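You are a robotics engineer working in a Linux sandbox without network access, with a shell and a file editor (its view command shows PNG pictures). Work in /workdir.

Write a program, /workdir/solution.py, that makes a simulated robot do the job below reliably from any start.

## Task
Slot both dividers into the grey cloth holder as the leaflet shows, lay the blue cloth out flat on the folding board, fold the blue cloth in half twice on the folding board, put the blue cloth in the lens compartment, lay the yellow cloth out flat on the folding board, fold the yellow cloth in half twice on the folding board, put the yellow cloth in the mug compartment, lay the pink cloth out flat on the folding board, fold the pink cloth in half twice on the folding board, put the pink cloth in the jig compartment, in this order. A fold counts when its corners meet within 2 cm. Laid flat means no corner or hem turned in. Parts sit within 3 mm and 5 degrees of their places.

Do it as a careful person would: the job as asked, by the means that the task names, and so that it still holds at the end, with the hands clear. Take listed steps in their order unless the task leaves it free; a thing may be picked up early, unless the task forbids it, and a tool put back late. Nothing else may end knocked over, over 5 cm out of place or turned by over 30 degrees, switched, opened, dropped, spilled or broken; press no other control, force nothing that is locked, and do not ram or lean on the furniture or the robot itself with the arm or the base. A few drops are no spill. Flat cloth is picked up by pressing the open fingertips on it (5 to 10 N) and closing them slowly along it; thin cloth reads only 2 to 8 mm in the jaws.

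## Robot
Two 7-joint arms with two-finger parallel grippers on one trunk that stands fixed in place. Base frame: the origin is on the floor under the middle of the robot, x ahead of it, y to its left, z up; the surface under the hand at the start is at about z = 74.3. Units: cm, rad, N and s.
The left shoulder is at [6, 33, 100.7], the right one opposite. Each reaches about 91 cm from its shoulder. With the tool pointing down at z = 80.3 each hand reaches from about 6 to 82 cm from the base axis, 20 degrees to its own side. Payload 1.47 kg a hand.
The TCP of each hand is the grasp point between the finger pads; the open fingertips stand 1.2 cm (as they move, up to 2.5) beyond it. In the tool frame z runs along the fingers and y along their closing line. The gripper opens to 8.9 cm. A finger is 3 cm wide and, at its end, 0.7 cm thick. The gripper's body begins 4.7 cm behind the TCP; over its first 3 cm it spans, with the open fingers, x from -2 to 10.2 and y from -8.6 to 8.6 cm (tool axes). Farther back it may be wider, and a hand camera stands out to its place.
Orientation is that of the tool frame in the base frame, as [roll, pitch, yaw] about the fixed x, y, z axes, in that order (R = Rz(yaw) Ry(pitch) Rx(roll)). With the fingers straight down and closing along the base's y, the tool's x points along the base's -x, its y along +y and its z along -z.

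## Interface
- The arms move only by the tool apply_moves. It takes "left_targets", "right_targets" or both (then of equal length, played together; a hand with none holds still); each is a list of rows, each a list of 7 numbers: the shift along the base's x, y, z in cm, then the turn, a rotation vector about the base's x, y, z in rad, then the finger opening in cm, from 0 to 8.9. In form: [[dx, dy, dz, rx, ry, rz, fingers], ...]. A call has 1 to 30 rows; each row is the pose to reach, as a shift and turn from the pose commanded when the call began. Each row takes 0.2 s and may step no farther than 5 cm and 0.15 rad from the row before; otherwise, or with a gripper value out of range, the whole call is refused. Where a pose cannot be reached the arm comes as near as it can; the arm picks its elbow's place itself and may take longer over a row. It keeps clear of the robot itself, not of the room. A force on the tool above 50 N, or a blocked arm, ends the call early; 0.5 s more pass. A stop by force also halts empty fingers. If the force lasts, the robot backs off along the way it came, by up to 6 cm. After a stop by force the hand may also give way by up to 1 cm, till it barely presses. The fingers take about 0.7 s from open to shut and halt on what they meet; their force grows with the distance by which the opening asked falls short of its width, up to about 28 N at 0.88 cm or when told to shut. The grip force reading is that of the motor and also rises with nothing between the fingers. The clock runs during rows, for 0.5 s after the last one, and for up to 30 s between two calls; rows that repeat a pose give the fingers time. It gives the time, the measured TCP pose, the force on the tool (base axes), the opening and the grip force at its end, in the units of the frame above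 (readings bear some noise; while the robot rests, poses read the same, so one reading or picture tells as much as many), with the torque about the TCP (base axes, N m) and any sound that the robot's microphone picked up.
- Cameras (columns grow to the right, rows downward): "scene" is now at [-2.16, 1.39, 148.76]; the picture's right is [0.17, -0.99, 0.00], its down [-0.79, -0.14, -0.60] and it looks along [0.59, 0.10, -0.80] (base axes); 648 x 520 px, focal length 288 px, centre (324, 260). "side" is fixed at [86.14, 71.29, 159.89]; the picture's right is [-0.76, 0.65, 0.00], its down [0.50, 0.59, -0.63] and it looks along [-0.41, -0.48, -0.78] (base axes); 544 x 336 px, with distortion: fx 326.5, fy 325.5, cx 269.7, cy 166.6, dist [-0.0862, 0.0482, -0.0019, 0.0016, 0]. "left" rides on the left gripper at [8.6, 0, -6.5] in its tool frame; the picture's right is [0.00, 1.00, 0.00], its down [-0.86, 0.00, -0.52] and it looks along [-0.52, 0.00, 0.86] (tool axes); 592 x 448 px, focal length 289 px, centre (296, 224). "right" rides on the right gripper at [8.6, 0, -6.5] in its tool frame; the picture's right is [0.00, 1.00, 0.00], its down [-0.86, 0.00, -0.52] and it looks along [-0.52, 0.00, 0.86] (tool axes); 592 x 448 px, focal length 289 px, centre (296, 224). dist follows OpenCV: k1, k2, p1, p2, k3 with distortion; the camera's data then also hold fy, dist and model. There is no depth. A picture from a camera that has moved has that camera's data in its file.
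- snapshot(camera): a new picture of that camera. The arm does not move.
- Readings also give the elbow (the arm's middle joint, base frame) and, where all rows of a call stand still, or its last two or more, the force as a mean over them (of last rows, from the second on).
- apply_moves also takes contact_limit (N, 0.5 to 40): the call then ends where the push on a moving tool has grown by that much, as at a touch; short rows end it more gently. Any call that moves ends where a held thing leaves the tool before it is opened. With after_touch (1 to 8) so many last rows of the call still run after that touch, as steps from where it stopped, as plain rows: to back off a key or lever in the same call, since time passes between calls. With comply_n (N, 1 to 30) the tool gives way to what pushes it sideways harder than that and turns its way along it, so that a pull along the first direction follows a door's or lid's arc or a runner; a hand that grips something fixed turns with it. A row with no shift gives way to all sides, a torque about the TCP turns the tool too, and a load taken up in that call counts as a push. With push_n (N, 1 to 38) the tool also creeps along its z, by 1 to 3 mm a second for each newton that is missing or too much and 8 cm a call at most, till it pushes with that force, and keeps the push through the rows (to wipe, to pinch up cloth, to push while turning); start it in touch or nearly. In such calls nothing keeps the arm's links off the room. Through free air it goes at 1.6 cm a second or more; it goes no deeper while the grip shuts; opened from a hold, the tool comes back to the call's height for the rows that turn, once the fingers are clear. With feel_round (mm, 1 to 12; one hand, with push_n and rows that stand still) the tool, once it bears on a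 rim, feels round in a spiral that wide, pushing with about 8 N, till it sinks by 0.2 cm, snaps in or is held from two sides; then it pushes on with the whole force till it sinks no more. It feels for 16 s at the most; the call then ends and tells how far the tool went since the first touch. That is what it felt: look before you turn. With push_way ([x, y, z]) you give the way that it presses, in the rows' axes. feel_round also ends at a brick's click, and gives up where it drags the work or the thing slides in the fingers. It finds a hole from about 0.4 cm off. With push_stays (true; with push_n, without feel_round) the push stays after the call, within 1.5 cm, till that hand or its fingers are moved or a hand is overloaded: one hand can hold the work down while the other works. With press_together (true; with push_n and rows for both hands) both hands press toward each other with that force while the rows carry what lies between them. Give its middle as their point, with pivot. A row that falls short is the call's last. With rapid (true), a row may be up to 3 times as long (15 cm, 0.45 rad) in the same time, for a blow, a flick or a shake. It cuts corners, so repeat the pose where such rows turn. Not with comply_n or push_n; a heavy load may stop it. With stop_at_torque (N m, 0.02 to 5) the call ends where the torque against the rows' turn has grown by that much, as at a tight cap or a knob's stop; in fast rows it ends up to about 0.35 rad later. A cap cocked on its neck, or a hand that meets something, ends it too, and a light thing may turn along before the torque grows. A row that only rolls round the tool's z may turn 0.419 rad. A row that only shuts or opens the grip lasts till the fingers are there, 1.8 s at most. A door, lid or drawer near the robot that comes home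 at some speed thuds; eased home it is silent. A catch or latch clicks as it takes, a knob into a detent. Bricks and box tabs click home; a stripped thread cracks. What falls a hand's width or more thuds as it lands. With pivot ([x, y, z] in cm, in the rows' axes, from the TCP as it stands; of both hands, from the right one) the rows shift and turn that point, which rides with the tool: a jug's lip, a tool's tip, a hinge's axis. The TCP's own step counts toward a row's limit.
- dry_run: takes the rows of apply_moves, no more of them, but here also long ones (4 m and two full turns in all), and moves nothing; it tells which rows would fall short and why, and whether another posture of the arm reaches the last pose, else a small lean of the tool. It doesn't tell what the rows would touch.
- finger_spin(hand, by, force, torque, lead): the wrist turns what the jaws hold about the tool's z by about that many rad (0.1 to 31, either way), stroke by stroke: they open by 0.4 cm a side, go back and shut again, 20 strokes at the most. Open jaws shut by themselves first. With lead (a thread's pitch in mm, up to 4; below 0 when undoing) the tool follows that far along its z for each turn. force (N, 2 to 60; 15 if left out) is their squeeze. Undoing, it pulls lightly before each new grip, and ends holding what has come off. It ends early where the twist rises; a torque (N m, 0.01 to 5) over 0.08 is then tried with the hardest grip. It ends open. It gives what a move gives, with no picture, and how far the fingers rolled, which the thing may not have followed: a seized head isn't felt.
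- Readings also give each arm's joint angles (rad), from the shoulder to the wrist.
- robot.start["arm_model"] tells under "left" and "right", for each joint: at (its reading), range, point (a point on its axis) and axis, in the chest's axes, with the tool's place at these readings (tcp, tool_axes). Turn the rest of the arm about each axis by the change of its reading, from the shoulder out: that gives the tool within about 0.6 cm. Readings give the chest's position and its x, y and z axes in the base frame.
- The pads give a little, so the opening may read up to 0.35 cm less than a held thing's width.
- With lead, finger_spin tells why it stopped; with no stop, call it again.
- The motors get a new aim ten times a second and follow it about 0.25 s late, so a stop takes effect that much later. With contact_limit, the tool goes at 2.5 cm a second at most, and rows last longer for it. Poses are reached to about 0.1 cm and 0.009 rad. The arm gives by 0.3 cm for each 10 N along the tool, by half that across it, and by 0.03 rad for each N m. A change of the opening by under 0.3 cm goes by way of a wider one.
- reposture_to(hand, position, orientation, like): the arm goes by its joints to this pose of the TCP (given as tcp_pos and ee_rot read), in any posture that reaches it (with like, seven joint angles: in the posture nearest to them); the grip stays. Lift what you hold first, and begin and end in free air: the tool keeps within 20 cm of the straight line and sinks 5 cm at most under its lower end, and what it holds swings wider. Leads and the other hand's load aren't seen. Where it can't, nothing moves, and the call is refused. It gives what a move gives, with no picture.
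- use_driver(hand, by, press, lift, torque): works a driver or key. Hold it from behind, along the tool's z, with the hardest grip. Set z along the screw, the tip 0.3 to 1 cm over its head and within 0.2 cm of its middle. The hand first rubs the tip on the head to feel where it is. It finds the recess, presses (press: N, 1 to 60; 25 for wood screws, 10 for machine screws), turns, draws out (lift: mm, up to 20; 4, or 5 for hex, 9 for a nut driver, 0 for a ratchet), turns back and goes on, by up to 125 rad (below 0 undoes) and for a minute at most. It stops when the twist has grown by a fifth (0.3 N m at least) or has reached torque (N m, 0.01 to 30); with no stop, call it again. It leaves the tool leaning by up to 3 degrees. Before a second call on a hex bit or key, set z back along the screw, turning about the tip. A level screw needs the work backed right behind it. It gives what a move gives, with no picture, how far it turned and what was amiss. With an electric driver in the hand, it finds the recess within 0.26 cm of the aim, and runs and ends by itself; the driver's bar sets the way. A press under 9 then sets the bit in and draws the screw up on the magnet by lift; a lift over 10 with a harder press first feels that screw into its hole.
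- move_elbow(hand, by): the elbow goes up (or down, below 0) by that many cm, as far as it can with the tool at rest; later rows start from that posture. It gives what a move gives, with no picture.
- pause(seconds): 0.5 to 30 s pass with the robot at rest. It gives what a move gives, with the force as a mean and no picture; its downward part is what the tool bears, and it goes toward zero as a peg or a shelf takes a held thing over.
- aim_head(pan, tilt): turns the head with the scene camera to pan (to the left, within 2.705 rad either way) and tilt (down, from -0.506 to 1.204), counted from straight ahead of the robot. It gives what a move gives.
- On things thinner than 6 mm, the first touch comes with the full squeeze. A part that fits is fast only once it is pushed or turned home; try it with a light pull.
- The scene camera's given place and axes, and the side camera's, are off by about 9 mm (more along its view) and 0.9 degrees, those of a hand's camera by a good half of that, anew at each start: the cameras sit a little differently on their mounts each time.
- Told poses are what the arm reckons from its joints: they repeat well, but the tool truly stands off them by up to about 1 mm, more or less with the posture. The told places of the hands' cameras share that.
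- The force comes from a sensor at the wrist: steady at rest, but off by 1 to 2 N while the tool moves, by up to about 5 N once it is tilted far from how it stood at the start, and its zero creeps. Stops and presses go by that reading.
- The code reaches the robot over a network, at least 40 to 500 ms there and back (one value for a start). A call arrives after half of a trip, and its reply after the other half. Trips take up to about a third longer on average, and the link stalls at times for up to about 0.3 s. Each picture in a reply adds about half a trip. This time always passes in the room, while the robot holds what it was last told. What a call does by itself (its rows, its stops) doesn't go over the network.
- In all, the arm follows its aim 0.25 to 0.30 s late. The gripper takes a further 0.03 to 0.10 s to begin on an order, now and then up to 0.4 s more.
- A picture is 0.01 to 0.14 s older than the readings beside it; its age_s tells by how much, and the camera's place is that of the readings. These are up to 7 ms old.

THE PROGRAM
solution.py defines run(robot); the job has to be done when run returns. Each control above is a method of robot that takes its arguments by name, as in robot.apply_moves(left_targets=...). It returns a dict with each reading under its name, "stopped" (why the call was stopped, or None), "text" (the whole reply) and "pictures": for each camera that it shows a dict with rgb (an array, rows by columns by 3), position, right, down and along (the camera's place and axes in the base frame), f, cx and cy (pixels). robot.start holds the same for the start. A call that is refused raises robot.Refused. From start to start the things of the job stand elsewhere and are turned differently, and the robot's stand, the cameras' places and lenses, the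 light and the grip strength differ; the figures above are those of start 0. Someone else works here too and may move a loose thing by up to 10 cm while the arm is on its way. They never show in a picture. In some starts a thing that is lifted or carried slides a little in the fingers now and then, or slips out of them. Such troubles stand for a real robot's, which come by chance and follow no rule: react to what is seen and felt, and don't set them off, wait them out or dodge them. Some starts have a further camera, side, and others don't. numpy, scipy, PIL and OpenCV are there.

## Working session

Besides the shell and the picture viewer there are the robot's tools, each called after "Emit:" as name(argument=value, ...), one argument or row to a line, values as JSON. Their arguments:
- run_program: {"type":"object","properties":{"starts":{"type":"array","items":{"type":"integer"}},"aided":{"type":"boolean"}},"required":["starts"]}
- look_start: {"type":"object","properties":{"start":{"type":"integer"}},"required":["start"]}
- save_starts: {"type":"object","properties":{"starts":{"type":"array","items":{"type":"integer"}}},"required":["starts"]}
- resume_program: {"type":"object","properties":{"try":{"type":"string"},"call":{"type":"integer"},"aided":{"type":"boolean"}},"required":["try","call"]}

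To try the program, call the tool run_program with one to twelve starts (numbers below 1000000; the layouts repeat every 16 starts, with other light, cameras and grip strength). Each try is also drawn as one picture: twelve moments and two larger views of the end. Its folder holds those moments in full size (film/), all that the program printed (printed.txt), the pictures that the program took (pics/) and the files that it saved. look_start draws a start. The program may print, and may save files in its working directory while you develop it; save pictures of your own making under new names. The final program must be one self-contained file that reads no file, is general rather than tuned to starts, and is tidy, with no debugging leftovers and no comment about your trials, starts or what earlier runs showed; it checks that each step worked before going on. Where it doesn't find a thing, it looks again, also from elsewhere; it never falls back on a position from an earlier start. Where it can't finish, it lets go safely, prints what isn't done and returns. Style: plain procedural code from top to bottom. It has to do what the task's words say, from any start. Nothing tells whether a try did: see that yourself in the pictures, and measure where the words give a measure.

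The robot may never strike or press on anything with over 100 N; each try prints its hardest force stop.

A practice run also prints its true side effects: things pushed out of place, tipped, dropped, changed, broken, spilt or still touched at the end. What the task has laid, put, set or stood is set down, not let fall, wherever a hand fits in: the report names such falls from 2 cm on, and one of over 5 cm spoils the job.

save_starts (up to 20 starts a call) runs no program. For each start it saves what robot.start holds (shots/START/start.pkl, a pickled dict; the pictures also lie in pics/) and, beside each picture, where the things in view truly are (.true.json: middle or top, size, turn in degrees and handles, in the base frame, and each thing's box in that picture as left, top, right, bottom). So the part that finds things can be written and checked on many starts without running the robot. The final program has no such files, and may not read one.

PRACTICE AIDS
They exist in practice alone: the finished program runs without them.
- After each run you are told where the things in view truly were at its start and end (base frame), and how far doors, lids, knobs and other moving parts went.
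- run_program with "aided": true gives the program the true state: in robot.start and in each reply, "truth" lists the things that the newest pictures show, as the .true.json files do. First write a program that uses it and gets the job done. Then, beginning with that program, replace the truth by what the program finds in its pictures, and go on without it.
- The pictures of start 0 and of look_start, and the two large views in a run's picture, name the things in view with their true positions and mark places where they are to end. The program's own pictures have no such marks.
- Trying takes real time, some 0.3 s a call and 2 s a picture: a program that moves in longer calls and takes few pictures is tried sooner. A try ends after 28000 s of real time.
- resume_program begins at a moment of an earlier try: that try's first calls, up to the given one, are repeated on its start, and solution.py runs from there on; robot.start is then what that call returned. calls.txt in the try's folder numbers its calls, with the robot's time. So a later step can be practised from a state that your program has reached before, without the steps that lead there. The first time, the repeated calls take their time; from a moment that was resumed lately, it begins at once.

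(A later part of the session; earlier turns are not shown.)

```bash
cd /workdir && cat src/50_cloth.py
```

```text
# ---------------------------------------------------------------- finding and gripping cloth

V = {}  #D


def on_board(job, xy):
    """Board coordinates of a point or of points."""
    return (np.asarray(xy)[..., :2] - job["board"][:2]) @ np.column_stack(
        [heading(job["board"][3]), heading(job["board"][3] + np.pi / 2)])


def board_point(job, x, y):
    return from_frame(job["board"], [x, y, 0])[:2]


def holder_gap(job, xy):
    """How far a point lies outside the holder."""
    return np.abs(into_frame(job["holder"], [*xy[:2], 0])[:2]).max() - HOLDER / 2


def ground(job, xy):
    """The height of the board or the table at a point."""
    return job["board"][2] if np.abs(on_board(job, xy)).max() < BOARD / 2 + 1 else job["table"]


def nearer_hand(job, xy):
    """The hand on whose side of the board a point lies; on the board, the one that reaches it better."""
    aside = on_board(job, xy)[1]
    if abs(aside) > BOARD / 2:
        return "left" if aside > 0 else "right"
    return min(HANDS, key=lambda h: abs(np.linalg.norm(xy[:2] - job["shoulder"][h][:2]) - 47))


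def seen_whole(view, outline, z):
    """True if neither the picture's border nor the open fingers cut the outline."""
    pixels = project(view, np.column_stack([outline, np.full(len(outline), z)]))
    aside, low = ((pixels - [view["cx"], view["cy"]]) / view["f"]).T
    return in_picture(view, pixels, 4).all() and not np.any((low > 0.13) & (np.abs(aside) > 0.3))


def find_cloth(job, colour, place=None, height=46.0, above=0.2):
    """The cloth's outline, from a close look at where it should be, or else wherever it is."""
    z = job["board"][2] + above

    def finder(view):
        return cloth_outline(view, colour, z)

    for _ in range(5):
        if place is None:
            park(job)
            outline = head_search(job, finder)
            if outline is None:
                outline = hand_search(job, finder, from_frame(job["board"], SEARCH_PLACES))
            if outline is None:
                break
        else:
            hand = nearer_hand(job, place)
            park(job, [OTHER[hand]])
            view = look_at(job, hand, [*place, z], height)
            untwist(job, hand)
            outline = finder(view)
            if outline is not None and seen_whole(view, outline, z):
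                others = (cloth_outline(view, other, z) for other in LABELS if other != colour)
                job["others"] = [other for other in others if other is not None]
                return outline
            height = min(height + 6, 58)
        place = None if outline is None else (outline.min(axis=0) + outline.max(axis=0)) / 2
    raise Unfinished("it is not to be seen")


def still_there(job, hand, colour, outline):
    """True if the cloth round the waiting hand lies as the outline says."""
    view = look(job, hand)
    q = job["pose"][hand]
    middle = q[:2] + heading(q[3])
    points = level_grid(middle - 6, middle + 6, job["board"][2] + 0.4, 1)
    share, seen = resample(view, cloth_share(view, colour), points)
    seen &= project(view, points)[..., 1] < view["cy"] + 0.1 * view["f"]
    depths = np.array([depth_in(outline, point) for point in points[seen]])
    return np.sum(((share[seen] > 0.5) != (depths > 0)) & (np.abs(depths) > 1.0)) < 5


def leaning_along(job, hand, q):
    """The pose, leaning as far as the arm needs, but so that both fingertips stay at one height."""
    way = heading(q[3]) * np.sign(np.cos(q[3] - azimuth(job, hand, q)))
    leant = [changed(q, lean=q[4:6] + lean * way) for lean in np.arange(0, 0.3, 0.03)]
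    return next((p for p in leant if stretch(job, hand, p) < ARM_LENGTH - 1.2), None)


def reaching(job, hand, q):
    leant = leaning_along(job, hand, q)
    return within_reach(job, hand, q) if leant is None else leant


def work_fingers(job, hand, openings, drift, force):
    """Go through these openings while pressing down; the hand shifts by the drift for each cm that they grow."""
    rows = [[*(w - job["opening"][hand]) * np.append(drift, 0), 0, 0, 0, w] for w in openings]
    send(job, {hand: rows}, push_n=force, push_way=DOWN)


def holds_cloth(job, hands):
    return all(0.02 < job["reply"][h + "_opening"] < 2.2 for h in hands)


def hover(job, grips):
    """Bring the open hands over their grips."""
    return move(job, {h: reaching(job, h, changed(q, by=(0, 0, 10))) for h, q in grips.items()}, hold=1)


def pinch(job, hand, grip, drift):
    """Press the open fingers on the cloth and shut them. True if they then hold some."""
    above = 4.5 if holder_gap(job, grip) > 2 else 8
    if not move(job, {hand: changed(reaching(job, hand, grip), by=(0, 0, above))}):
        return False
    touch_down(job, hand, grip[2] - 1.0, step=0.4)
    work_fingers(job, hand, np.clip(np.arange(grip[6] + 1, -2, -0.5), 0, grip[6]), drift, 5.5)
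    return holds_cloth(job, [hand])


def holding_pose(job, hand, xy, z, yaw, lean):
    """The shut pose whose lowest point is at this height."""
    q = reaching(job, hand, pose(xy, z, yaw, lean))
    return changed(q, by=(0, 0, np.abs(tool_axes(q)[2, :2]) @ (FINGER / 2, 0.7)))


def let_cloth_go(job, hands, opening=4.5):
    """Open the fingers just clear of what is under them and take the hands up."""
    rise(job, hands, job["board"][2] + 0.8)
    move(job, {h: changed(commanded(job, h), opening=max(opening, job["opening"][h])) for h in hands}, hold=3)
    clear_cloth(job, hands)


def clear_cloth(job, hands):
    rise(job, hands, job["board"][2] + 5, step=1.5)
    rise(job, hands, job["board"][2] + 11)


def set_down(job, poses, force):
    """Bring the fingertips down on the cloth at these poses. True if the hands got there."""
    if not (hover(job, poses) and move(job, {h: changed(q, by=(0, 0, 2.5)) for h, q in poses.items()})):
        return False
    for hand, q in poses.items():
        touch_down(job, hand, q[2] - 1.8, force, step=0.4)
    return True


def pin_down(job, hand):
    set_fingers(job, [hand], job["opening"][hand], 3, push_n=9, push_way=DOWN, push_stays=True)


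def slide(job, ways):
    """Press the fingertips on the cloth at their first poses and slide it along through the others."""
    ways = {h: [reaching(job, h, q) for q in way] for h, way in ways.items()}
    park(job, [h for h in HANDS if h not in ways])
    if set_down(job, {h: way[0] for h, way in ways.items()}, 4):
        ways = {h: [changed(q, z=job["pose"][h][2]) for q in way[:1] * 3 + way] for h, way in ways.items()}
        move(job, ways, step=1.0, turn=0.1, hold=1, push_n=6, push_way=DOWN)
    clear_cloth(job, ways)


def shove(job, point, along, goal, turn):
    """Slide and turn the cloth under one hand, with its open fingertips one behind the other along a direction."""
    hand = nearer_hand(job, goal)
    yaw = wrapped(along + np.pi / 2, azimuth(job, hand, goal) - turn / 2, np.pi)
    first = pose(point, job["board"][2], yaw, opening=8.5)
    slide(job, {hand: [first, changed(first, xy=goal, yaw=yaw + turn)]})


def stroke(job, hand, pin, start, end):
    """Pin the cloth under the other hand and wipe over it lightly, easing off at the end so that it doesn't snap back."""
    yaw = wrapped(bearing(end - start) - SIDE[hand] * np.pi / 2, job["board"][3])
    if set_down(job, {h: reaching(job, h, pose(xy, ground(job, xy), yaw)) for h, xy in ((OTHER[hand], pin), (hand, start))}, 2):
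        pin_down(job, OTHER[hand])
        way = [changed(job["pose"][hand], xy=xy) for xy in (start, end, end - 0.3 * unit(end - start))]
        move(job, {hand: way}, step=max(np.linalg.norm(end - start) / 24, 0.3), push_n=V.get("wipe", 2.5), push_way=DOWN)
        mark(job, DBG["colour"], "stroked")  #D
    clear_cloth(job, HANDS)


def room_on(job, outline, direction):
    """How far one can go from the middle of the cloth while staying well on it and on the board."""
    middle = middle_of(outline)
    return next(r for r in np.arange(0, BOARD, 0.5) if depth_in(outline, middle + r * direction) < 2.5
                or np.abs(on_board(job, middle + r * direction)).max() > BOARD / 2 - 1.5)


def swivel(job, outline, turn):
    """Turn the cloth and bring it to the middle of the board, under both hands if there is room for them."""
    farthest = ((outline - middle_of(outline)) @ heading(job["board"][3] - turn)).max()
    centre, parts = board_point(job, min(CLOTH / 2 - farthest, 0), 0), int(abs(turn) / 1.9) + 1
    turn /= parts
    for _ in range(parts):
        middle = middle_of(outline)
        yaws = job["board"][3] - turn / 2 + (0.95 - abs(turn) / 2) * np.linspace(-1, 1, 7)
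        yaw = max(yaws, key=lambda a: sum(room_on(job, outline, outer_side(h, a)) for h in HANDS))
        room = {h: min(room_on(job, outline, outer_side(h, yaw)), 12) for h in HANDS}
        if sum(room.values()) < HANDS_APART + 2:
            shove(job, middle, yaw + np.pi / 2, centre, turn)
        else:
            slide(job, {h: [pose(middle + t * (centre - middle) + room[h] * outer_side(h, yaw + t * turn),
                                 job["board"][2], yaw + t * turn) for t in np.linspace(0, 1, 13)] for h in HANDS})
        outline = centre + (outline - middle) @ np.array([heading(turn), heading(turn + np.pi / 2)])


# ---------------------------------------------------------------- laying a cloth out

def grab(job, hand, outline, point):
    """Pinch a crumpled cloth just inside a corner of its outline. True if it is held."""
    around = outline[np.linalg.norm(outline - point, axis=1) < 7].mean(axis=0)
    inward = bearing(0.8 * around + 0.2 * middle_of(outline) - point)
    xy = point + 3.6 * heading(inward)
    grip = pose(xy, ground(job, xy), wrapped(inward + np.pi / 2, azimuth(job, hand, xy), np.pi), opening=4.0)
    park(job, [OTHER[hand]])
    if hover(job, {hand: grip}) and pinch(job, hand, grip, (0, 0)):
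        mark(job, DBG["colour"], "pinched")  #D
        return True
    let_cloth_go(job, [hand])
    return False


def drag(job, hand, way, turn):
    """Pull the held cloth along points (x, y, height) of the board, turning the hand, and smooth the pinch out."""
    yaws = job["pose"][hand][3] + turn * np.minimum(np.linspace(0, 1.5, len(way)), 1)
    points = from_frame(job["board"], way)
    if move(job, {hand: [reaching(job, hand, pose(p, p[2], yaw)) for p, yaw in zip(points, yaws)]}, step=2.2):
        closing = outer_side(hand, yaws[-1])
        touch_down(job, hand, job["table"] - 0.3)
        work_fingers(job, hand, [0.7] * 3 + list(np.arange(0.7, 5, 0.35)) + [4.5],
                     closing * np.sign(closing @ (points[-1] - points[-2])[:2]) / 2, 5)
    let_cloth_go(job, [hand])


def apart_from_others(job, point):
    """How far a point is from the other cloths, including what may be hidden of them."""
    return min((-depth_in(cv2.convexHull(o.astype(np.float32)), point) for o in job["others"]), default=99.0)


def leading_point(job, outline, towards, attempt):
    """A point of the outline by which to pull the cloth that way: a corner if there is one, away from other cloths."""
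    middle = middle_of(outline)
    choice = [(c["place"], c["flaw"]) for c in corners_of(outline)] + [(point, 1.7) for point in outline[::25]]
    costs = [flaw - 2.5 * unit(point - middle) @ unit(towards) + max(9 - apart_from_others(job, point), 0) / 2
             for point, flaw in choice]
    return choice[np.argsort(costs)[attempt // 2 % 3]][0]


def fetch_cloth(job, outline, attempt):
    """Drag a cloth from the table on to the board, which also pulls it open."""
    middle = middle_of(outline)
    hand = nearer_hand(job, middle)
    side = SIDE[hand]
    point = leading_point(job, outline, heading(job["board"][3] - side * 2.0), attempt)
    if grab(job, hand, outline, point):
        x, y = on_board(job, job["pose"][hand])
        way = [(x, y - side, 1.2), (min(x, 6), min(y * side - 3, 18) * side, 1.2), (7, 10 * side, 1.2),
               (7, 4 * side, 1.2), (-1, -4 * side, 1.2), (-7.5, -10.5 * side, 1.1)]
        drag(job, hand, way, wrapped(job["board"][3] - side * 2.36 - bearing(point - middle)))


def pull_open(job, outline, attempt):
    """Draw a corner of a bunched cloth out as far as the board allows, having made room for that."""
    middle = middle_of(outline)
    point = leading_point(job, outline, heading(2.4 * attempt), 0)
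    way = on_board(job, point) - on_board(job, middle)
    end = 12 * way / np.abs(way).max()
    shift = board_point(job, *-0.45 * end) - middle
    shove(job, middle, bearing(point - middle), middle + shift, 0)
    hand = nearer_hand(job, job["board"])
    if grab(job, hand, outline + shift, point + shift):
        start = on_board(job, job["pose"][hand])
        drag(job, hand, [(*start, 2), (*(start + end) / 2, 3), (*end, 1.2)], 0)


def wall_gap(job, xy):
    """How far a point is from the holder's walls and from the dividers that are in it."""
    local = np.abs(into_frame(job["holder"], [*xy[:2], 0])[:2])
    return max(holder_gap(job, xy), min(*local[:job["slotted"]], *HOLDER / 2 - local))


def free_spot(job, outline):
    """Where a cloth that lies in or on the holder can be pinched clear of the walls, and the hand's yaw for it."""
    middle = middle_of(outline)
    choice = [middle + share * (point - middle) for share in (0, 0.3, 0.6) for point in outline[::40]]
    xy = max(choice, key=lambda p: min(wall_gap(job, p), 6) + min(depth_in(outline, p), 2.5))
    return xy, max(job["holder"][3] + np.array([0, np.pi / 2]),
                   key=lambda a: min(wall_gap(job, xy + 3 * outer_side(h, a)) for h in HANDS))


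def lift_out(job, xy, leading):
    """Pinch a cloth in the holder and lay it on the board without turning it, moving in the leading direction."""
    hand = nearer_hand(job, xy)
    grip = pose(xy, ground(job, xy), wrapped(leading, azimuth(job, hand, xy), np.pi), opening=4.5)
    park(job, [OTHER[hand]])
    if hover(job, {hand: grip}) and pinch(job, hand, grip, (0, 0)):
        mark(job, DBG["colour"], "pinched")  #D
        start, way = on_board(job, xy), heading(leading - job["board"][3])
        course = [(*start - 4 * way, 9), (*start - 4 * way, HANG + 3)]
        drag(job, hand, course + [(*x * way, z) for x, z in ((-6, HANG + 3), (-6, 12), (0, 6), (7, 1.8))], 0)
    else:
        let_cloth_go(job, [hand])


def hook(job, hand, point, inward, thickest):
    """Pin the cloth with one finger and sweep the other in over its edge, lower each time.

    True once it catches something that is no thicker than this."""
    xy = point + 1.4 * heading(inward)
    grip = pose(xy, ground(job, xy), wrapped(inward + np.pi / 2, azimuth(job, hand, xy), np.pi), opening=5.6)
    park(job, [OTHER[hand]])
    hover(job, {hand: grip})
    for roll in (0.14, 0.1, 0.07, 0.045, 0.02, 0, -0.03):
        if pinch(job, hand, changed(grip, lean=-roll * heading(inward)), -heading(inward) / 2):
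            V["roll"] = roll; mark(job, DBG["colour"], "hooked")  #D
            if job["reply"][hand + "_opening"] < thickest:
                return True
            work_fingers(job, hand, np.arange(1, 5.7, 0.4), -heading(inward) / 2, 4)
            break
        rise(job, [hand], grip[2] + 3)
    clear_cloth(job, [hand])
    return False


def point_on_side(outline, side, share):
    a, b = edge_towards(quadrangle(outline), side)[:2]
    return outline[np.linalg.norm(outline - (a + share * (b - a)), axis=1).argmin()]


def peel(job, colour, side, layers=1, share=0.5):
    """Open a fold: make room, hook the upper layers at a share of one side and turn them back across the cloth."""
    outline = find_cloth(job, colour, job["board"][:2])
    mark(job, colour, "peel")  #D
    middle, way = middle_of(outline), heading(side - job["board"][3])
    end = -12.5 * way
    shift = (board_point(job, *-end) - point_on_side(outline, side, share)) @ heading(side)
    shove(job, middle, side + np.pi / 2, board_point(job, *(on_board(job, middle) @ way + shift) * way), 0)
    hand = nearer_hand(job, job["board"])
    for aside, thickest in ((0, 0.3 * layers), (0.17, 0.3 * layers), (-0.17, 2)):
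        outline = find_cloth(job, colour, job["board"][:2])
        if hook(job, hand, point_on_side(outline, side, share + aside), side + np.pi, thickest):
            start = on_board(job, job["pose"][hand])
            height = np.linalg.norm(end - start) / 3
            course = (0.02, 2), (0.3, height), (0.6, height), (1, 1.3)
            drag(job, hand, [(*start + t * (end - start), z) for t, z in course], 0)
            return


def hem_grips(job, ends):
    """Both hands' grips at the ends of a hem, and how far apart they are once shut.

    The fingers close along the hem, or aslant as far as it takes to keep the hands apart."""
    span, inward = np.linalg.norm(ends[1] - ends[0]), bearing(ends[1] - ends[0]) + np.pi / 2
    along = np.clip((span - HANDS_APART) / 2, INSET, BITE)
    across = np.sqrt(BITE ** 2 + INSET ** 2 - along ** 2)
    slant = np.pi / 2 * (BITE - along) / (BITE - INSET)
    grips = {}
    for hand, corner in zip(("right", "left"), ends):
        yaw = wrapped(inward + np.pi, job["board"][3]) + SIDE[hand] * slant
        xy = corner + across * heading(inward) + along * heading(inward + SIDE[hand] * np.pi / 2)
        grips[hand] = pose(xy + 2 * outer_side(hand, yaw), ground(job, xy), yaw, opening=4.0)
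    return grips, span - 2 * along


def outer_side(hand, yaw):
    """The direction from the inner finger to the outer one, of a hand that holds a hem."""
    return heading(yaw + SIDE[hand] * np.pi / 2)


def take_hem(job, colour, outline, grips):
    """Pinch the cloth with each hand, the inner finger staying put, and raise it a little. Unless both hold it, it is let go."""
    if not (hover(job, grips) and all(still_there(job, h, colour, outline) for h in HANDS)):
        return False
    for hand, grip in grips.items():
        for _ in range(2):
            if pinch(job, hand, grip, outer_side(hand, grip[3]) / 2):
                break
            rise(job, [hand], grip[2] + 5.5)
    if holds_cloth(job, HANDS):
        mark(job, colour, "pinched")  #D
        back = -heading(np.mean([job["pose"][h][3] for h in HANDS]))
        move(job, {h: changed(job["pose"][h], by=(*2 * back, 4)) for h in HANDS}, step=1.5)
        if holds_cloth(job, HANDS):
            return True
        move(job, {h: changed(job["pose"][h], by=-2 * back, z=grips[h][2] + 1) for h in HANDS}, step=1.5)
    let_cloth_go(job, HANDS)
    return False


def draw_out(job, apart, course, lean=0.0):
    """Lift the hem that the hands hold, set it square across the board and take it along a course of (x, height)."""
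    outward = np.mean([job["pose"][h][3] for h in HANDS])
    rising = min(job["pose"][h][2] for h in HANDS) < job["board"][2] + 10
    ways = {}
    for hand in HANDS:
        q = job["pose"][hand]
        points = from_frame(job["board"], [(x, SIDE[hand] * apart / 2, z) for x, z in course])
        way = [changed(q, by=-4 * heading(outward), z=job["board"][2] + 12)] if rising else []
        way += [pose(p, p[2], q[3] + job["board"][3] - outward, lean * heading(job["board"][3])) for p in points]
        ways[hand] = [reaching(job, hand, p) for p in way]
    if not move(job, ways, step=2.2):
        move(job, {h: ways[h][-1:] for h in HANDS}, step=2.2)


def shake(job):
    """Swing the cloth that hangs from both hands to and fro, so that its creases fall open."""
    rows = [[*x * heading(job["board"][3]), 0, 0, 0, 0, 0] for x in (3, 6, 0, -6, 0, 6, 0, -6, 0, 4, 0, -2, 0, 0, 0, 0)]
    mark(job, DBG["colour"], "hang")  #D
    send(job, {h: rows for h in HANDS}, rapid=True)
    mark(job, DBG["colour"], "shaken")  #D


def pull_pleat(job, hand, first):
    """Open the fingers on the cloth, the inner one staying put, and ease off so that it doesn't snap back."""
    openings = [first] * 3 + list(np.arange(first, 4.65, 0.35)) + [4.6, 4.2]
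    work_fingers(job, hand, openings, outer_side(hand, job["pose"][hand][3]) / 2, 3)


def steer_hem(job, middle, yaw, apart, course):
    """Take the held hem near its place, by stages of (slack, distance before the place, height, step)."""
    for slack, back, height, step in course:
        places = {h: middle + (apart - slack) / 2 * outer_side(h, yaw) - back * heading(yaw) for h in HANDS}
        yaws = {h: job["pose"][h][3] + yaw - np.mean([job["pose"][g][3] for g in HANDS]) for h in HANDS}
        move(job, {h: holding_pose(job, h, places[h], job["board"][2] + height, yaws[h], -0.03 * outer_side(h, yaws[h]))
                   for h in HANDS}, step=step)
        mark(job, DBG["colour"], "steer %.1f %.1f" % (slack, back))  #D


def lay_hem(job, middle, yaw, apart, height, pulls):
    """Set the pinches down with their flaps trailing outward. In turn one hand pins the cloth, the other flattens it."""
    steer_hem(job, middle, yaw, apart, [(0, 0.3, height + 1.4, 0.9), (1.6, 0, height + 0.5, 0.4), (0, 0, height + 0.35, 0.4)])
    mark(job, DBG["colour"], "held")  #D
    for hand in HANDS:
        touch_down(job, hand, job["table"] - 0.3)
    for first, hand in itertools.product((0.7, 2.4)[:pulls], HANDS):
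        pin_down(job, OTHER[hand])
        if job["opening"][hand] > first:
            lifted = changed(job["pose"][hand], by=(0, 0, 1.6))
            closer = changed(lifted, by=(first - lifted[6]) / 2 * outer_side(hand, lifted[3]), opening=first)
            move(job, {hand: [lifted, lifted, closer, closer, changed(closer, by=(0, 0, -1.3))]}, step=0.8)
            touch_down(job, hand, job["table"] - 0.3, force=2)
        pull_pleat(job, hand, first)
        mark(job, DBG["colour"], "pull %s %d" % (hand, first))  #D
    mark(job, DBG["colour"], "open")  #D
    clear_cloth(job, HANDS)


def spread(job, apart):
    """Shake the held cloth out, wipe its lower end up over the table's edge and draw it out flat over the board."""
    front, end = job["front"], CLOTH / 2 - 3
    room = min(np.linalg.norm(board_point(job, front, 0) - job["shoulder"][h][:2]) - 12.5 for h in HANDS)
    behind = front - np.clip(room, 0, 5)
    draw_out(job, apart, [(-8, HANG + 5)])
    shake(job)
    draw_out(job, apart, [(behind, HANG + 4), (behind, HANG), (behind + 2, HANG - 8)], -0.2)
    draw_out(job, apart, [(front + 7, HANG - 8), (front + 13, HANG - 6), (end - 5, 6), (end - 1.5, 2.5)])
    lay_hem(job, board_point(job, end, 0), job["board"][3], apart, 0, 2)


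def smoothing_strokes(job, outline):
    """Strokes towards the places where the cloth lacks a corner, the worst first: hand, pin, start and end."""
    square, strokes = whole_square(outline), []
    for corner in sorted(square, key=lambda point: depth_in(outline, point)):
        lacking = -depth_in(outline, corner)
        hand = max(HANDS, key=lambda h: (corner - square.mean(axis=0)) @ outer_side(h, job["board"][3]))
        aside = job["board"][3] + SIDE[hand] * np.pi / 2
        way = heading(aside + np.clip(wrapped(bearing(corner - square.mean(axis=0)) - aside), -0.95, 0.95))
        line = [p for p in corner - np.outer(np.arange(1, 36, 0.5), way) if np.abs(on_board(job, p)).max() < BOARD / 2]
        inside = [p for p in line if depth_in(outline, p) > 2]
        free = [p for p in inside if np.linalg.norm(p - inside[-1]) > HANDS_APART]
        if lacking > 1.3 and free:
            start = min(free, key=lambda p: abs(np.linalg.norm(p - corner) - lacking - min(lacking, 3) - 2.5))
            strokes.append((hand, inside[-1], start, line[0]))
    return [s for s in strokes if np.linalg.norm(s[3] - s[2]) > 2]


def turn_to_far_side(job, edge):
    """The turn of the cloth that would make this edge its far one."""
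    return wrapped(job["board"][3] + np.pi / 2 - bearing(edge["ends"][1] - edge["ends"][0]))


def in_both_hands_reach(job, edge):
    corners = on_board(job, edge["ends"])
    return (abs(turn_to_far_side(job, edge)) < 0.75 and np.abs(corners[:, 0]).max() < BOARD / 2 + 1
            and min(apart_from_others(job, corner) for corner in edge["ends"]) > 2
            and min(holder_gap(job, corner) for corner in edge["ends"]) > 3)


def lay_out(job, colour, place):
    """Work on the cloth till it lies flat and square on the board. Its outline then."""
    spreads = turns = near_misses = stalls = widest = wasted = area = 0
    for attempt in range(60):
        outline = find_cloth(job, colour, place)
        wasted *= area_of(outline) / CLOTH ** 2 < area + 0.02
        place, middle, area = job["board"][:2], middle_of(outline), area_of(outline) / CLOTH ** 2
        strokes = smoothing_strokes(job, outline)[wasted:2]
        flat = lies_flat(outline, np.clip(near_misses / 6 - 0.3, 0, 1))
        near_misses += lies_flat(outline, 1)
        if area > min(widest + 0.04, 0.8):
            widest, stalls = area, 0
        favour = 3 if flat else 0.3 * turns if turns else (0.2, 0.1, -1)[min(spreads, 2)]
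        edge = min(edges_of(outline), default=None,
                   key=lambda e: e["flaw"] + 0.05 * abs(turn_to_far_side(job, e)) - favour * in_both_hands_reach(job, e))
        if holder_gap(job, middle) <= 2:
            mark(job, colour, "unfold")  #D
            lift_out(job, *free_spot(job, outline))
        elif np.abs(on_board(job, middle)).max() > BOARD / 2:
            mark(job, colour, "fetch")  #D
            fetch_cloth(job, outline, attempt)
        elif stalls > 2 or fills(outline, (CLOTH, CLOTH / 2 - 0.5), 2.6):
            peel(job, colour, job["board"][3])
            widest = spreads = turns = 0
        elif strokes and area > 0.4 and not flat:
            V["stroke"] = rnd(on_board(job, strokes[0][1:]), 1); mark(job, colour, "wipe")  #D
            stroke(job, *strokes[0])
            wasted += 1
        elif edge is None or turns > 2:
            mark(job, colour, "pull")  #D
            pull_open(job, outline, attempt)
            stalls, turns = stalls + 1, 0
        elif not in_both_hands_reach(job, edge) or flat and np.abs(on_board(job, outline)).max() > BOARD / 2:
            mark(job, colour, "turn%.1f" % turn_to_far_side(job, edge))  #D
            swivel(job, outline, turn_to_far_side(job, edge))
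            spreads, turns = 0, turns + 1
        elif flat:
            mark(job, colour, "end")  #D
            return outline
        else:
            mark(job, colour, "spread")  #D
            grips, apart = hem_grips(job, edge["ends"])
            if take_hem(job, colour, outline, grips):
                spread(job, apart + edge["length"] - edge["span"] - 0.4)
            spreads, stalls, turns, wasted = spreads + 1, stalls + 1, 0, 0
    raise Unfinished("it would not lie flat")
```

```bash
cd /workdir && head -c 29000 src/60_fold.py
```

```text
# ---------------------------------------------------------------- folding and stowing

def corner_in_view(job, hand, colour, guess, outward):
    """The tip of the corner that points that way near a place, or else the middle of the board."""
    view = look(job, hand)
    points = level_grid(guess - 7, guess + 7, job["board"][2] + 0.4, 10)
    covered = cv2.medianBlur(resample(view, cloth_share(view, colour), points)[0], 3) > 0.5
    found = points[covered, :2]
    return found[(found @ heading(outward)).argmax()] if len(found) else job["board"][:2]


def lower_hem(job, colour, leeway):
    """The middle and yaw of the hem ahead of the hands, and the hand at its flatter end. None if it is curled or askew."""
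    forward = job["board"][3]
    ends = {h: corner_in_view(job, h, colour, board_point(job, 7, SIDE[h] * CLOTH / 2), forward + SIDE[h] * np.pi / 4)
            for h in HANDS}
    V.update(seen_left=rnd(ends["left"] - job["board"][:2]), seen_right=rnd(ends["right"] - job["board"][:2])); mark(job, colour, "servo" if job["pose"]["left"][2] > 79 else "servo2")  #D
    hem = ends["left"] - ends["right"]
    slack, askew = max(CLOTH - 0.5 - np.linalg.norm(hem), 0), wrapped(bearing(hem) - np.pi / 2 - forward)
    if slack > 1.4 + leeway or abs(askew) > 0.11 + 0.03 * leeway:
        return None
    neat = "left" if askew < 0 else "right"
    middle = (ends["left"] + ends["right"]) / 2 - min(slack / 2, 13 * abs(askew)) * outer_side(neat, forward)
    return middle, forward + askew, neat


def corners_at(job, colour, outline, direction):
    """The layers' corners, from a close look at the folded cloth's corner that points this way."""
    corner = max(quadrangle(outline), key=lambda point: point @ heading(direction))
    place = np.append(corner, job["board"][2] + 0.7)
    tag, DBG["tag"] = DBG["tag"], "c %s %s %.3f %.3f %.3f" % (DBG["stage"], colour, *corner, direction)  #D
    found = layer_corners(look_at(job, nearer_hand(job, middle_of(outline)), place, 19), colour, place, direction)
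    DBG["tag"] = tag; V["gap"] = rnd(gap_between(found)); V["tips"] = rnd([p - job["board"][:2] for p in found]); mark(job, colour, "gap")  #D
    return found


def match_corners(job, colour, middle, yaw, neat):
    """Stroke the strip's top corners out to where they belong on the lower ones. True if they then meet."""
    outward = {h: outer_side(h, yaw) for h in HANDS}
    for strokes_left in (2, 1, 0):
        stacks = {h: layer_corners(look(job, h), colour, np.append(middle + (CLOTH / 2 - 1) * outward[h], job["board"][2] + 0.4),
                                   yaw + SIDE[h] * np.pi / 4) for h in HANDS}
        V["stacks"] = [rnd([p - job["board"][:2] for p in stacks[h]]) for h in HANDS]; V["neat"] = neat; mark(job, colour, "match")  #D
        if not all(stacks.values()):
            return False
        short = {h: max((stacks[h] - stacks[h][0]) @ outward[h]) - CREEP * (h == neat) for h in HANDS}
        hand = max(HANDS, key=short.get)
        if short[hand] < 0.65 or not strokes_left:
            break
        start = stacks[hand][0] - 0.9 * outward[hand] - INSET * heading(yaw)
        stroke(job, hand, start - 19 * outward[hand], start, start + (short[hand] + 0.3) * outward[hand])
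    return all(gap_between(found) < 1.9 and np.ptp(np.dot(found, heading(yaw))) < 1.4 for found in stacks.values())


def fold_once(job, colour, outline, attempt):
    """Lift the flat cloth by its far corners, lay its lower half down and bring those corners back on to its end.

    Gives the side of the strip's neater end, 1 for left and -1 for right, or None if the fold did not come out well."""
    forward = job["board"][3]
    grips, apart = hem_grips(job, edge_towards(quadrangle(outline), forward)[:2])
    apart += 0.3 * (CLOTH - 2 * BITE - apart)
    if not take_hem(job, colour, outline, grips):
        return None
    draw_out(job, apart, [(4, HANG + 4), (15, HANG + 4), (15, HANG - 1), (7, HANG - 5.5), (-8, 7), (-5, 10.5), (-2, 10), (1, 6)])
    hem = lower_hem(job, colour, min(attempt / 2, 1))
    if hem is None or not holds_cloth(job, HANDS):
        spread(job, apart)
        swivel(job, find_cloth(job, colour, job["board"][:2]), np.pi / (1 + attempt % 2))      # curling corners are better held
        return None
    steer_hem(job, *hem[:2], apart, [(0, INSET + 1.5, 2.8, 1.5), (0, INSET + 0.3, 1.7, 0.7)])
    middle, yaw, neat = lower_hem(job, colour, 1) or hem
    lay_hem(job, middle - INSET * heading(yaw) - 0.1 * outer_side(neat, yaw), yaw, apart, 0.35, 1)
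    met = match_corners(job, colour, middle, yaw, neat)
    mark(job, colour, "end")  #D
    if met:
        return SIDE[neat]
    stage("U", colour)  #D
    peel(job, colour, forward)
    return None


def unfold(job, colour, hems, side):
    """Open a cloth on the board that is folded twice, from this side, and has its four hems in a direction."""
    stage("U", colour)  #D
    forward, outline = job["board"][3], find_cloth(job, colour, job["board"][:2])
    if np.abs(on_board(job, middle_of(outline))).max() < BOARD / 2:
        a, b = edge_towards(quadrangle(outline), hems)[:2]
        shove(job, middle_of(outline), bearing(b - a), job["board"][:2], wrapped(forward + np.pi / 2 - bearing(b - a)))
        peel(job, colour, forward - side * np.pi / 2, 2, 0.5 + 0.15 * side)
        peel(job, colour, forward)


def rolled(hold, xy, z, roll, opening=0.0):
    """The pose with the lower fingertip at a place and the fingers pointing forward by the roll.

    A hold tells which way is forward, to which side the camera stands out and how far the wrist leans to the left."""
    forward, side, pitch = hold
    turn = Rotation.from_euler("xyz", [-pitch, -roll, forward]).as_matrix()
    middle = np.append(xy, z) + turn @ [np.sign(roll) * opening / 2, 0, -drawn_back(opening)]
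    return pose_of(middle, turn @ tool_axes(pose(xy, z, side * np.pi / 2)), forward + side * np.pi / 2, opening)


def scoop(job, hand, point, hold, depth, thickness):
    """Grip the cloth flat where it hangs over the table's edge: one finger lifts it from below, the other shuts on it.

    True if what the fingers then hold is within a range of thickness."""
    corner = FINGER / 2 * np.sin(hold[2])
    under = min(job["front"] - on_board(job, point)[0] - 0.3 - corner * np.sin(SCOOP_ROLL), 0.6 * depth)
    room = np.clip(point[0] - PLATFORM - 3, 0, 1)
    way_in = [(7, 6), (-0.4, 3), (-0.9, 1.2)]
    way_under = [(-0.45, -0.3), (0.55 - room, -2.1 - 0.3 * room), (under - 0.05, -2.2 - 0.7 * room)]
    way_up = [(under, 0.6), (depth - 0.4, 0.9)]

    def take(course, opening=7.9, **options):
        way = [rolled(hold, point + x * heading(hold[0]), job["table"] + corner + z,
                      SCOOP_ROLL - 0.11 * (1 - room) * (z < 0), opening) for x, z in course]
        return move(job, {hand: way}, **options)

    park(job, [OTHER[hand]])
    if take(way_in[:2]):
        under_cloth = take(way_in[2:] + way_under, step=0.5, contact_limit=8) or job["pose"][hand][2] < job["table"] + 1
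        for _ in range(3 * (under_cloth and take(way_up, step=0.5, contact_limit=8))):
            take([(depth, 1.0)], 0, step=0.4, hold=3)
            mark(job, DBG["colour"], "pinched")  #D
            if job["reply"][hand + "_opening"] < thickness[0]:
                break
            if job["reply"][hand + "_opening"] < thickness[1]:
                return True
            take([(depth - 0.2, 1.4)], 2.4, step=0.3, hold=2)       # a hem that stands on edge props the fingers apart
        take(way_up[1:] * int(under_cloth) + way_in[:0:-1], step=0.5)
    take(way_in[:1])
    return False


def grip_at_edge(job, hand, colour, outline, side, aside, share, hold, layers):
    """Turn one side of the cloth to the robot, slide it out over the table's edge and grip it at a share of its length.

    Gives the cloth's corners, with the two that droop reckoned from the far ones, and the depth of the grip, or None."""
    order = [0, 1, 2, 3] if side < 0 else [1, 0, 3, 2]
    a, b, c, d = edge_towards(quadrangle(outline), job["board"][3] + side * np.pi / 2)[order]
    lengths = np.linalg.norm([a - d, b - c], axis=1)
    lengthwise, misses = layers == 2, 0
    inside = 12.0 if lengthwise else 7.2
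    for _ in range(10):
        depth = SCOOP_DEPTH[layers] + 0.6 * (misses > 0)
        thickness = 0.135 + (0.06 - 0.008 * misses) * layers, 0.31 + 0.06 * layers + 0.15 * misses
        goal = board_point(job, job["front"] - 0.3 - 0.6 * depth + inside, aside)
        outward = bearing(b - a) + side * (np.pi / 2 + 0.07) if lengthwise else bearing(c - d) + side * np.pi / 2
        turn = wrapped(job["board"][3] + np.pi - outward)
        point = (a + b) / 2 + ((share - 0.5) * (b - a) @ heading(outward) - inside) * heading(outward)
        log("@edge", rnd(turn), rnd(goal - point), rnd(on_board(job, [a, b, c, d]), 1))  #D
        if abs(turn) > 0.04 * layers or np.any(np.abs(on_board(job, goal) - on_board(job, point)) > (0.35, 1.8)):
            shove(job, point, outward + (not lengthwise) * np.pi / 2, goal, turn)
        elif V.update(fig=rnd(on_board(job, [a, b, c, d])), misses=misses) or mark(job, colour, "ready"): pass  #D
        elif scoop(job, hand, a + share * (b - a), hold, depth, thickness):
            return a, b, c, d, depth
        else:
            misses += 1
        outline = find_cloth(job, colour, goal + (lengths[0] / 2 - inside) * heading(job["board"][3]), 42, 0.2 * layers)
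        mark(job, colour, "shoved")  #D
        a, b, c, d = edge_towards(quadrangle(outline), job["board"][3] + np.pi)[order]
        if np.abs(np.linalg.norm([a - d, b - c], axis=1) - lengths).max() > 3.5:
            break
        a, b = d + lengths[0] * unit(a - d), c + lengths[1] * unit(b - c)
    return None


def carry(job, hand, way, step, hold=0):
    """Move the hand with the cloth in it. If that is lost on the way, the hand opens and goes up."""
    move(job, {hand: way}, step=step, hold=hold)
    if holds_cloth(job, [hand]):
        return True
    let_cloth_go(job, [hand])
    return False


def slip_out(job, hand, goal, hold, z, roll, travel):
    """Raise the upper finger and draw the lower one out from under the edge."""
    back = -np.sign(roll) * heading(hold[0])
    mark(job, DBG["colour"], "held")  #D
    move(job, {hand: rolled(hold, goal, z, roll, 2.4)}, step=0.3, hold=2)
    move(job, {hand: [rolled(hold, goal + travel * back, z + 0.3, roll * 0.7, 2.4),
                      rolled(hold, goal + (travel + 0.4) * back, z + 5, roll * 0.5, 2.4)]}, step=0.8)
    mark(job, DBG["colour"], "out")  #D


def pin_and_open(job, hand, goal, hold, floor):
    """Hold the cloth down with the upper finger and take the lower one away, so that it drags no layer along."""
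    move(job, {hand: rolled(hold, goal, floor + 0.9, 0.26)}, step=0.5)
    touch_down(job, hand, floor - 0.3)
    mark(job, DBG["colour"], "held")  #D
    z, ahead = job["pose"][hand][2], heading(hold[0])
    way = [rolled(hold, goal + (0.2 - w) * ahead, z - 0.3 * w / (w + 0.7), 0.3 / (w + 0.7), w) for w in (0.5, 0.5, 0.5, 1.2, 1.9, 2.6)]
    move(job, {hand: way}, step=0.2, hold=2)
    mark(job, DBG["colour"], "pinned")  #D
    move(job, {hand: [changed(way[-1], by=(0, 0, 1)), changed(way[-1], by=(*-0.8 * ahead, 5))]}, step=0.8)
    mark(job, DBG["colour"], "out")  #D


def pat(job, hand, point, outward):
    """Press the edge of a cloth down with the shut fingers, coming from inside so that it can't turn in."""
    yaw = job["pose"][hand][3]
    course = [(4.5, 7), (4.5, 3.4), (2.2, 2.4), (1.5, 1.5)]
    move(job, {hand: [holding_pose(job, hand, point - x * heading(outward), job["board"][2] + z, yaw, (0, 0))
                      for x, z in course]}, step=1.5)
    touch_down(job, hand, job["board"][2], step=0.4)
    mark(job, DBG["colour"], "pat")  #D
    clear_cloth(job, [hand])


def midline(job):
    """Where the robot's middle lies across the board."""
    return on_board(job, np.mean(list(job["shoulder"].values()), axis=0))[1]


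def fold_again(job, colour, side, attempt):
    """Take the strip's end of this side at the table's edge and lay it on the other end. The outline then, or None."""
    forward = job["board"][3]
    outline = find_cloth(job, colour, job["board"][:2], 38, 0.4)
    aside = np.clip(midline(job) + 8, -8, 8)
    pitch = np.clip((midline(job) - aside - 2) / 60, 0, 0.6)
    share, low, roll = V.get("share", 0.6), 1.8 + FINGER / 2 * np.sin(pitch), -0.4
    grip = fills(outline, (CLOTH, CLOTH / 2), 3.6) and grip_at_edge(
        job, "left", colour, outline, side, aside, share, (forward, -1, pitch), 2)
    if not grip:
        return None
    a, b, c, d, depth = grip
    ahead, start = unit(c - b), a + share * (b - a) + depth * heading(forward)
    twist = 2 * wrapped(bearing(ahead) - forward)
    goal = c + (start - b) - (2 * (start - b) @ ahead + FLAP + (np.linalg.norm(c - b) - CLOTH) / 2) * ahead
    arc = [rolled((forward + t * twist, -1, pitch), start + (goal - start) * (t / 2 + (1 - np.cos(np.pi * t)) / 4),
                  job["board"][2] + low - 0.9 * (1 - t) + 8.3 * np.sin(np.pi * t),
                  np.interp(t, (0, 0.45, 0.67, 1), (SCOOP_ROLL, V.get("over", roll), roll + 0.1, roll)))
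           for t in np.linspace(0, 1, 13)[1:]]
    if not carry(job, "left", arc[:8], 1.6):
        return None
    stack = bearing(ahead) + side * np.pi / 4
    lowest = corner_in_view(job, "left", colour, c, stack)
    V["lowest"] = rnd(lowest - job["board"][:2]); mark(job, colour, "apex")  #D
    slid = np.clip((lowest - c) @ ahead, -1.2, 0.5) * ahead
    if not carry(job, "left", [changed(q, by=slid) for q in arc[8:]], 1.6):
        return None
    slip_out(job, "left", goal + slid, (forward + twist, -1, pitch), job["board"][2] + low, roll, depth + 0.5)
    pat(job, "left", c + slid + 1.7 * unit(d - c), bearing(ahead))
    outline = find_cloth(job, colour, (c + d) / 2 - CLOTH / 4 * ahead, 30, 0.8)
    V["fig"] = rnd(on_board(job, quadrangle(outline))); mark(job, colour, "end")  #D
    if fills(outline, (CLOTH / 2 + 0.5, CLOTH / 2 + 0.5), 2.8):
        found = corners_at(job, colour, outline, stack)
        V["gap"] = rnd(gap_between(found + [c + slid])); mark(job, colour, "gap")  #D
        if found and gap_between(found + [c + slid]) < min(1.75 + 0.1 * attempt, 2):
            return outline
    unfold(job, colour, forward + side * np.pi / 2, side)
    return None


def stow(job, colour, outline, side):
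    """Take the folded cloth by its hems, tip it up, and tip it down again in its compartment. True if it lies there."""
    forward, centre = job["board"][3], from_frame(job["holder"], LABELS[colour])[:2]
    floor = job["board"][2] + HOLDER_FLOOR
    aside = min(max(midline(job) - 3, -8), midline(job) + 8) if midline(job) < 12 else midline(job) - 7
    hold, share, low, roll = (forward, 1, 0), 0.78, 1.25, 0.42
    grip = grip_at_edge(job, "right", colour, outline, side, aside, share, hold, 4)
    if grip is None:
        return False
    a, b, _, _, depth = grip
    point, hang, angles = a + share * (b - a), CLOTH / 2 - 0.3 - depth, np.linspace(0, np.pi / 2, 6)
    up = [rolled(hold, point + (depth + 0.9 * hang * (1 - np.cos(t))) * heading(forward),
                 floor + 1 + hang * np.sin(t), SCOOP_ROLL - 0.15 * t) for t in angles[1:]]
    cramped = np.linalg.norm(centre - job["shoulder"]["right"][:2]) < 50 or centre[0] < PLATFORM + 30
    hold = wrapped(job["holder"][3], forward, np.pi / 2) - cramped * np.pi / 2, 1, 0
    ahead, spine = heading(hold[0]), heading(hold[0] - side * np.pi / 2)
    goal = centre + (depth - 5.3) * ahead - 3.4 * spine
    down = [rolled(hold, goal + 0.9 * hang * (1 - np.cos(t)) * ahead, floor + low + (hang + 1 - low) * np.sin(t),
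                   roll - 0.15 * t) for t in angles[::-1]]
    down = [within_reach(job, "right", q) for q in [changed(down[0], by=(*-3 * ahead, z)) for z in (9, 2.5)] + down]
    if not (carry(job, "right", up + [changed(up[-1], by=(0, 0, 9))], 1.6) and carry(job, "right", down[:1], 2.5, 2)
            and not mark(job, colour, "up")  #D
            and carry(job, "right", down[1:], 1.2)):
        return False
    pin_and_open(job, "right", goal, hold, floor)
    pat(job, "right", centre - 6.2 * ahead - 5.0 * spine, hold[0] + np.pi)
    outline = find_cloth(job, colour, centre, 30, 0.8)
    V["fig"] = rnd(on_board(job, quadrangle(outline))); mark(job, colour, "end")  #D
    if (np.linalg.norm(middle_of(outline) - centre) < 2.5 and 0.2 < area_of(outline) / CLOTH ** 2 < 0.33
            and gap_between(corners_at(job, colour, outline, bearing(-ahead - spine))) < 1.95):
        return True
    stage("U", colour); mark(job, colour, "unfold")  #D
    lift_out(job, point_on_side(outline, bearing(spine), 0.5) - 2.8 * spine, bearing(spine))
    unfold(job, colour, bearing(-ahead), side)
    return False
```

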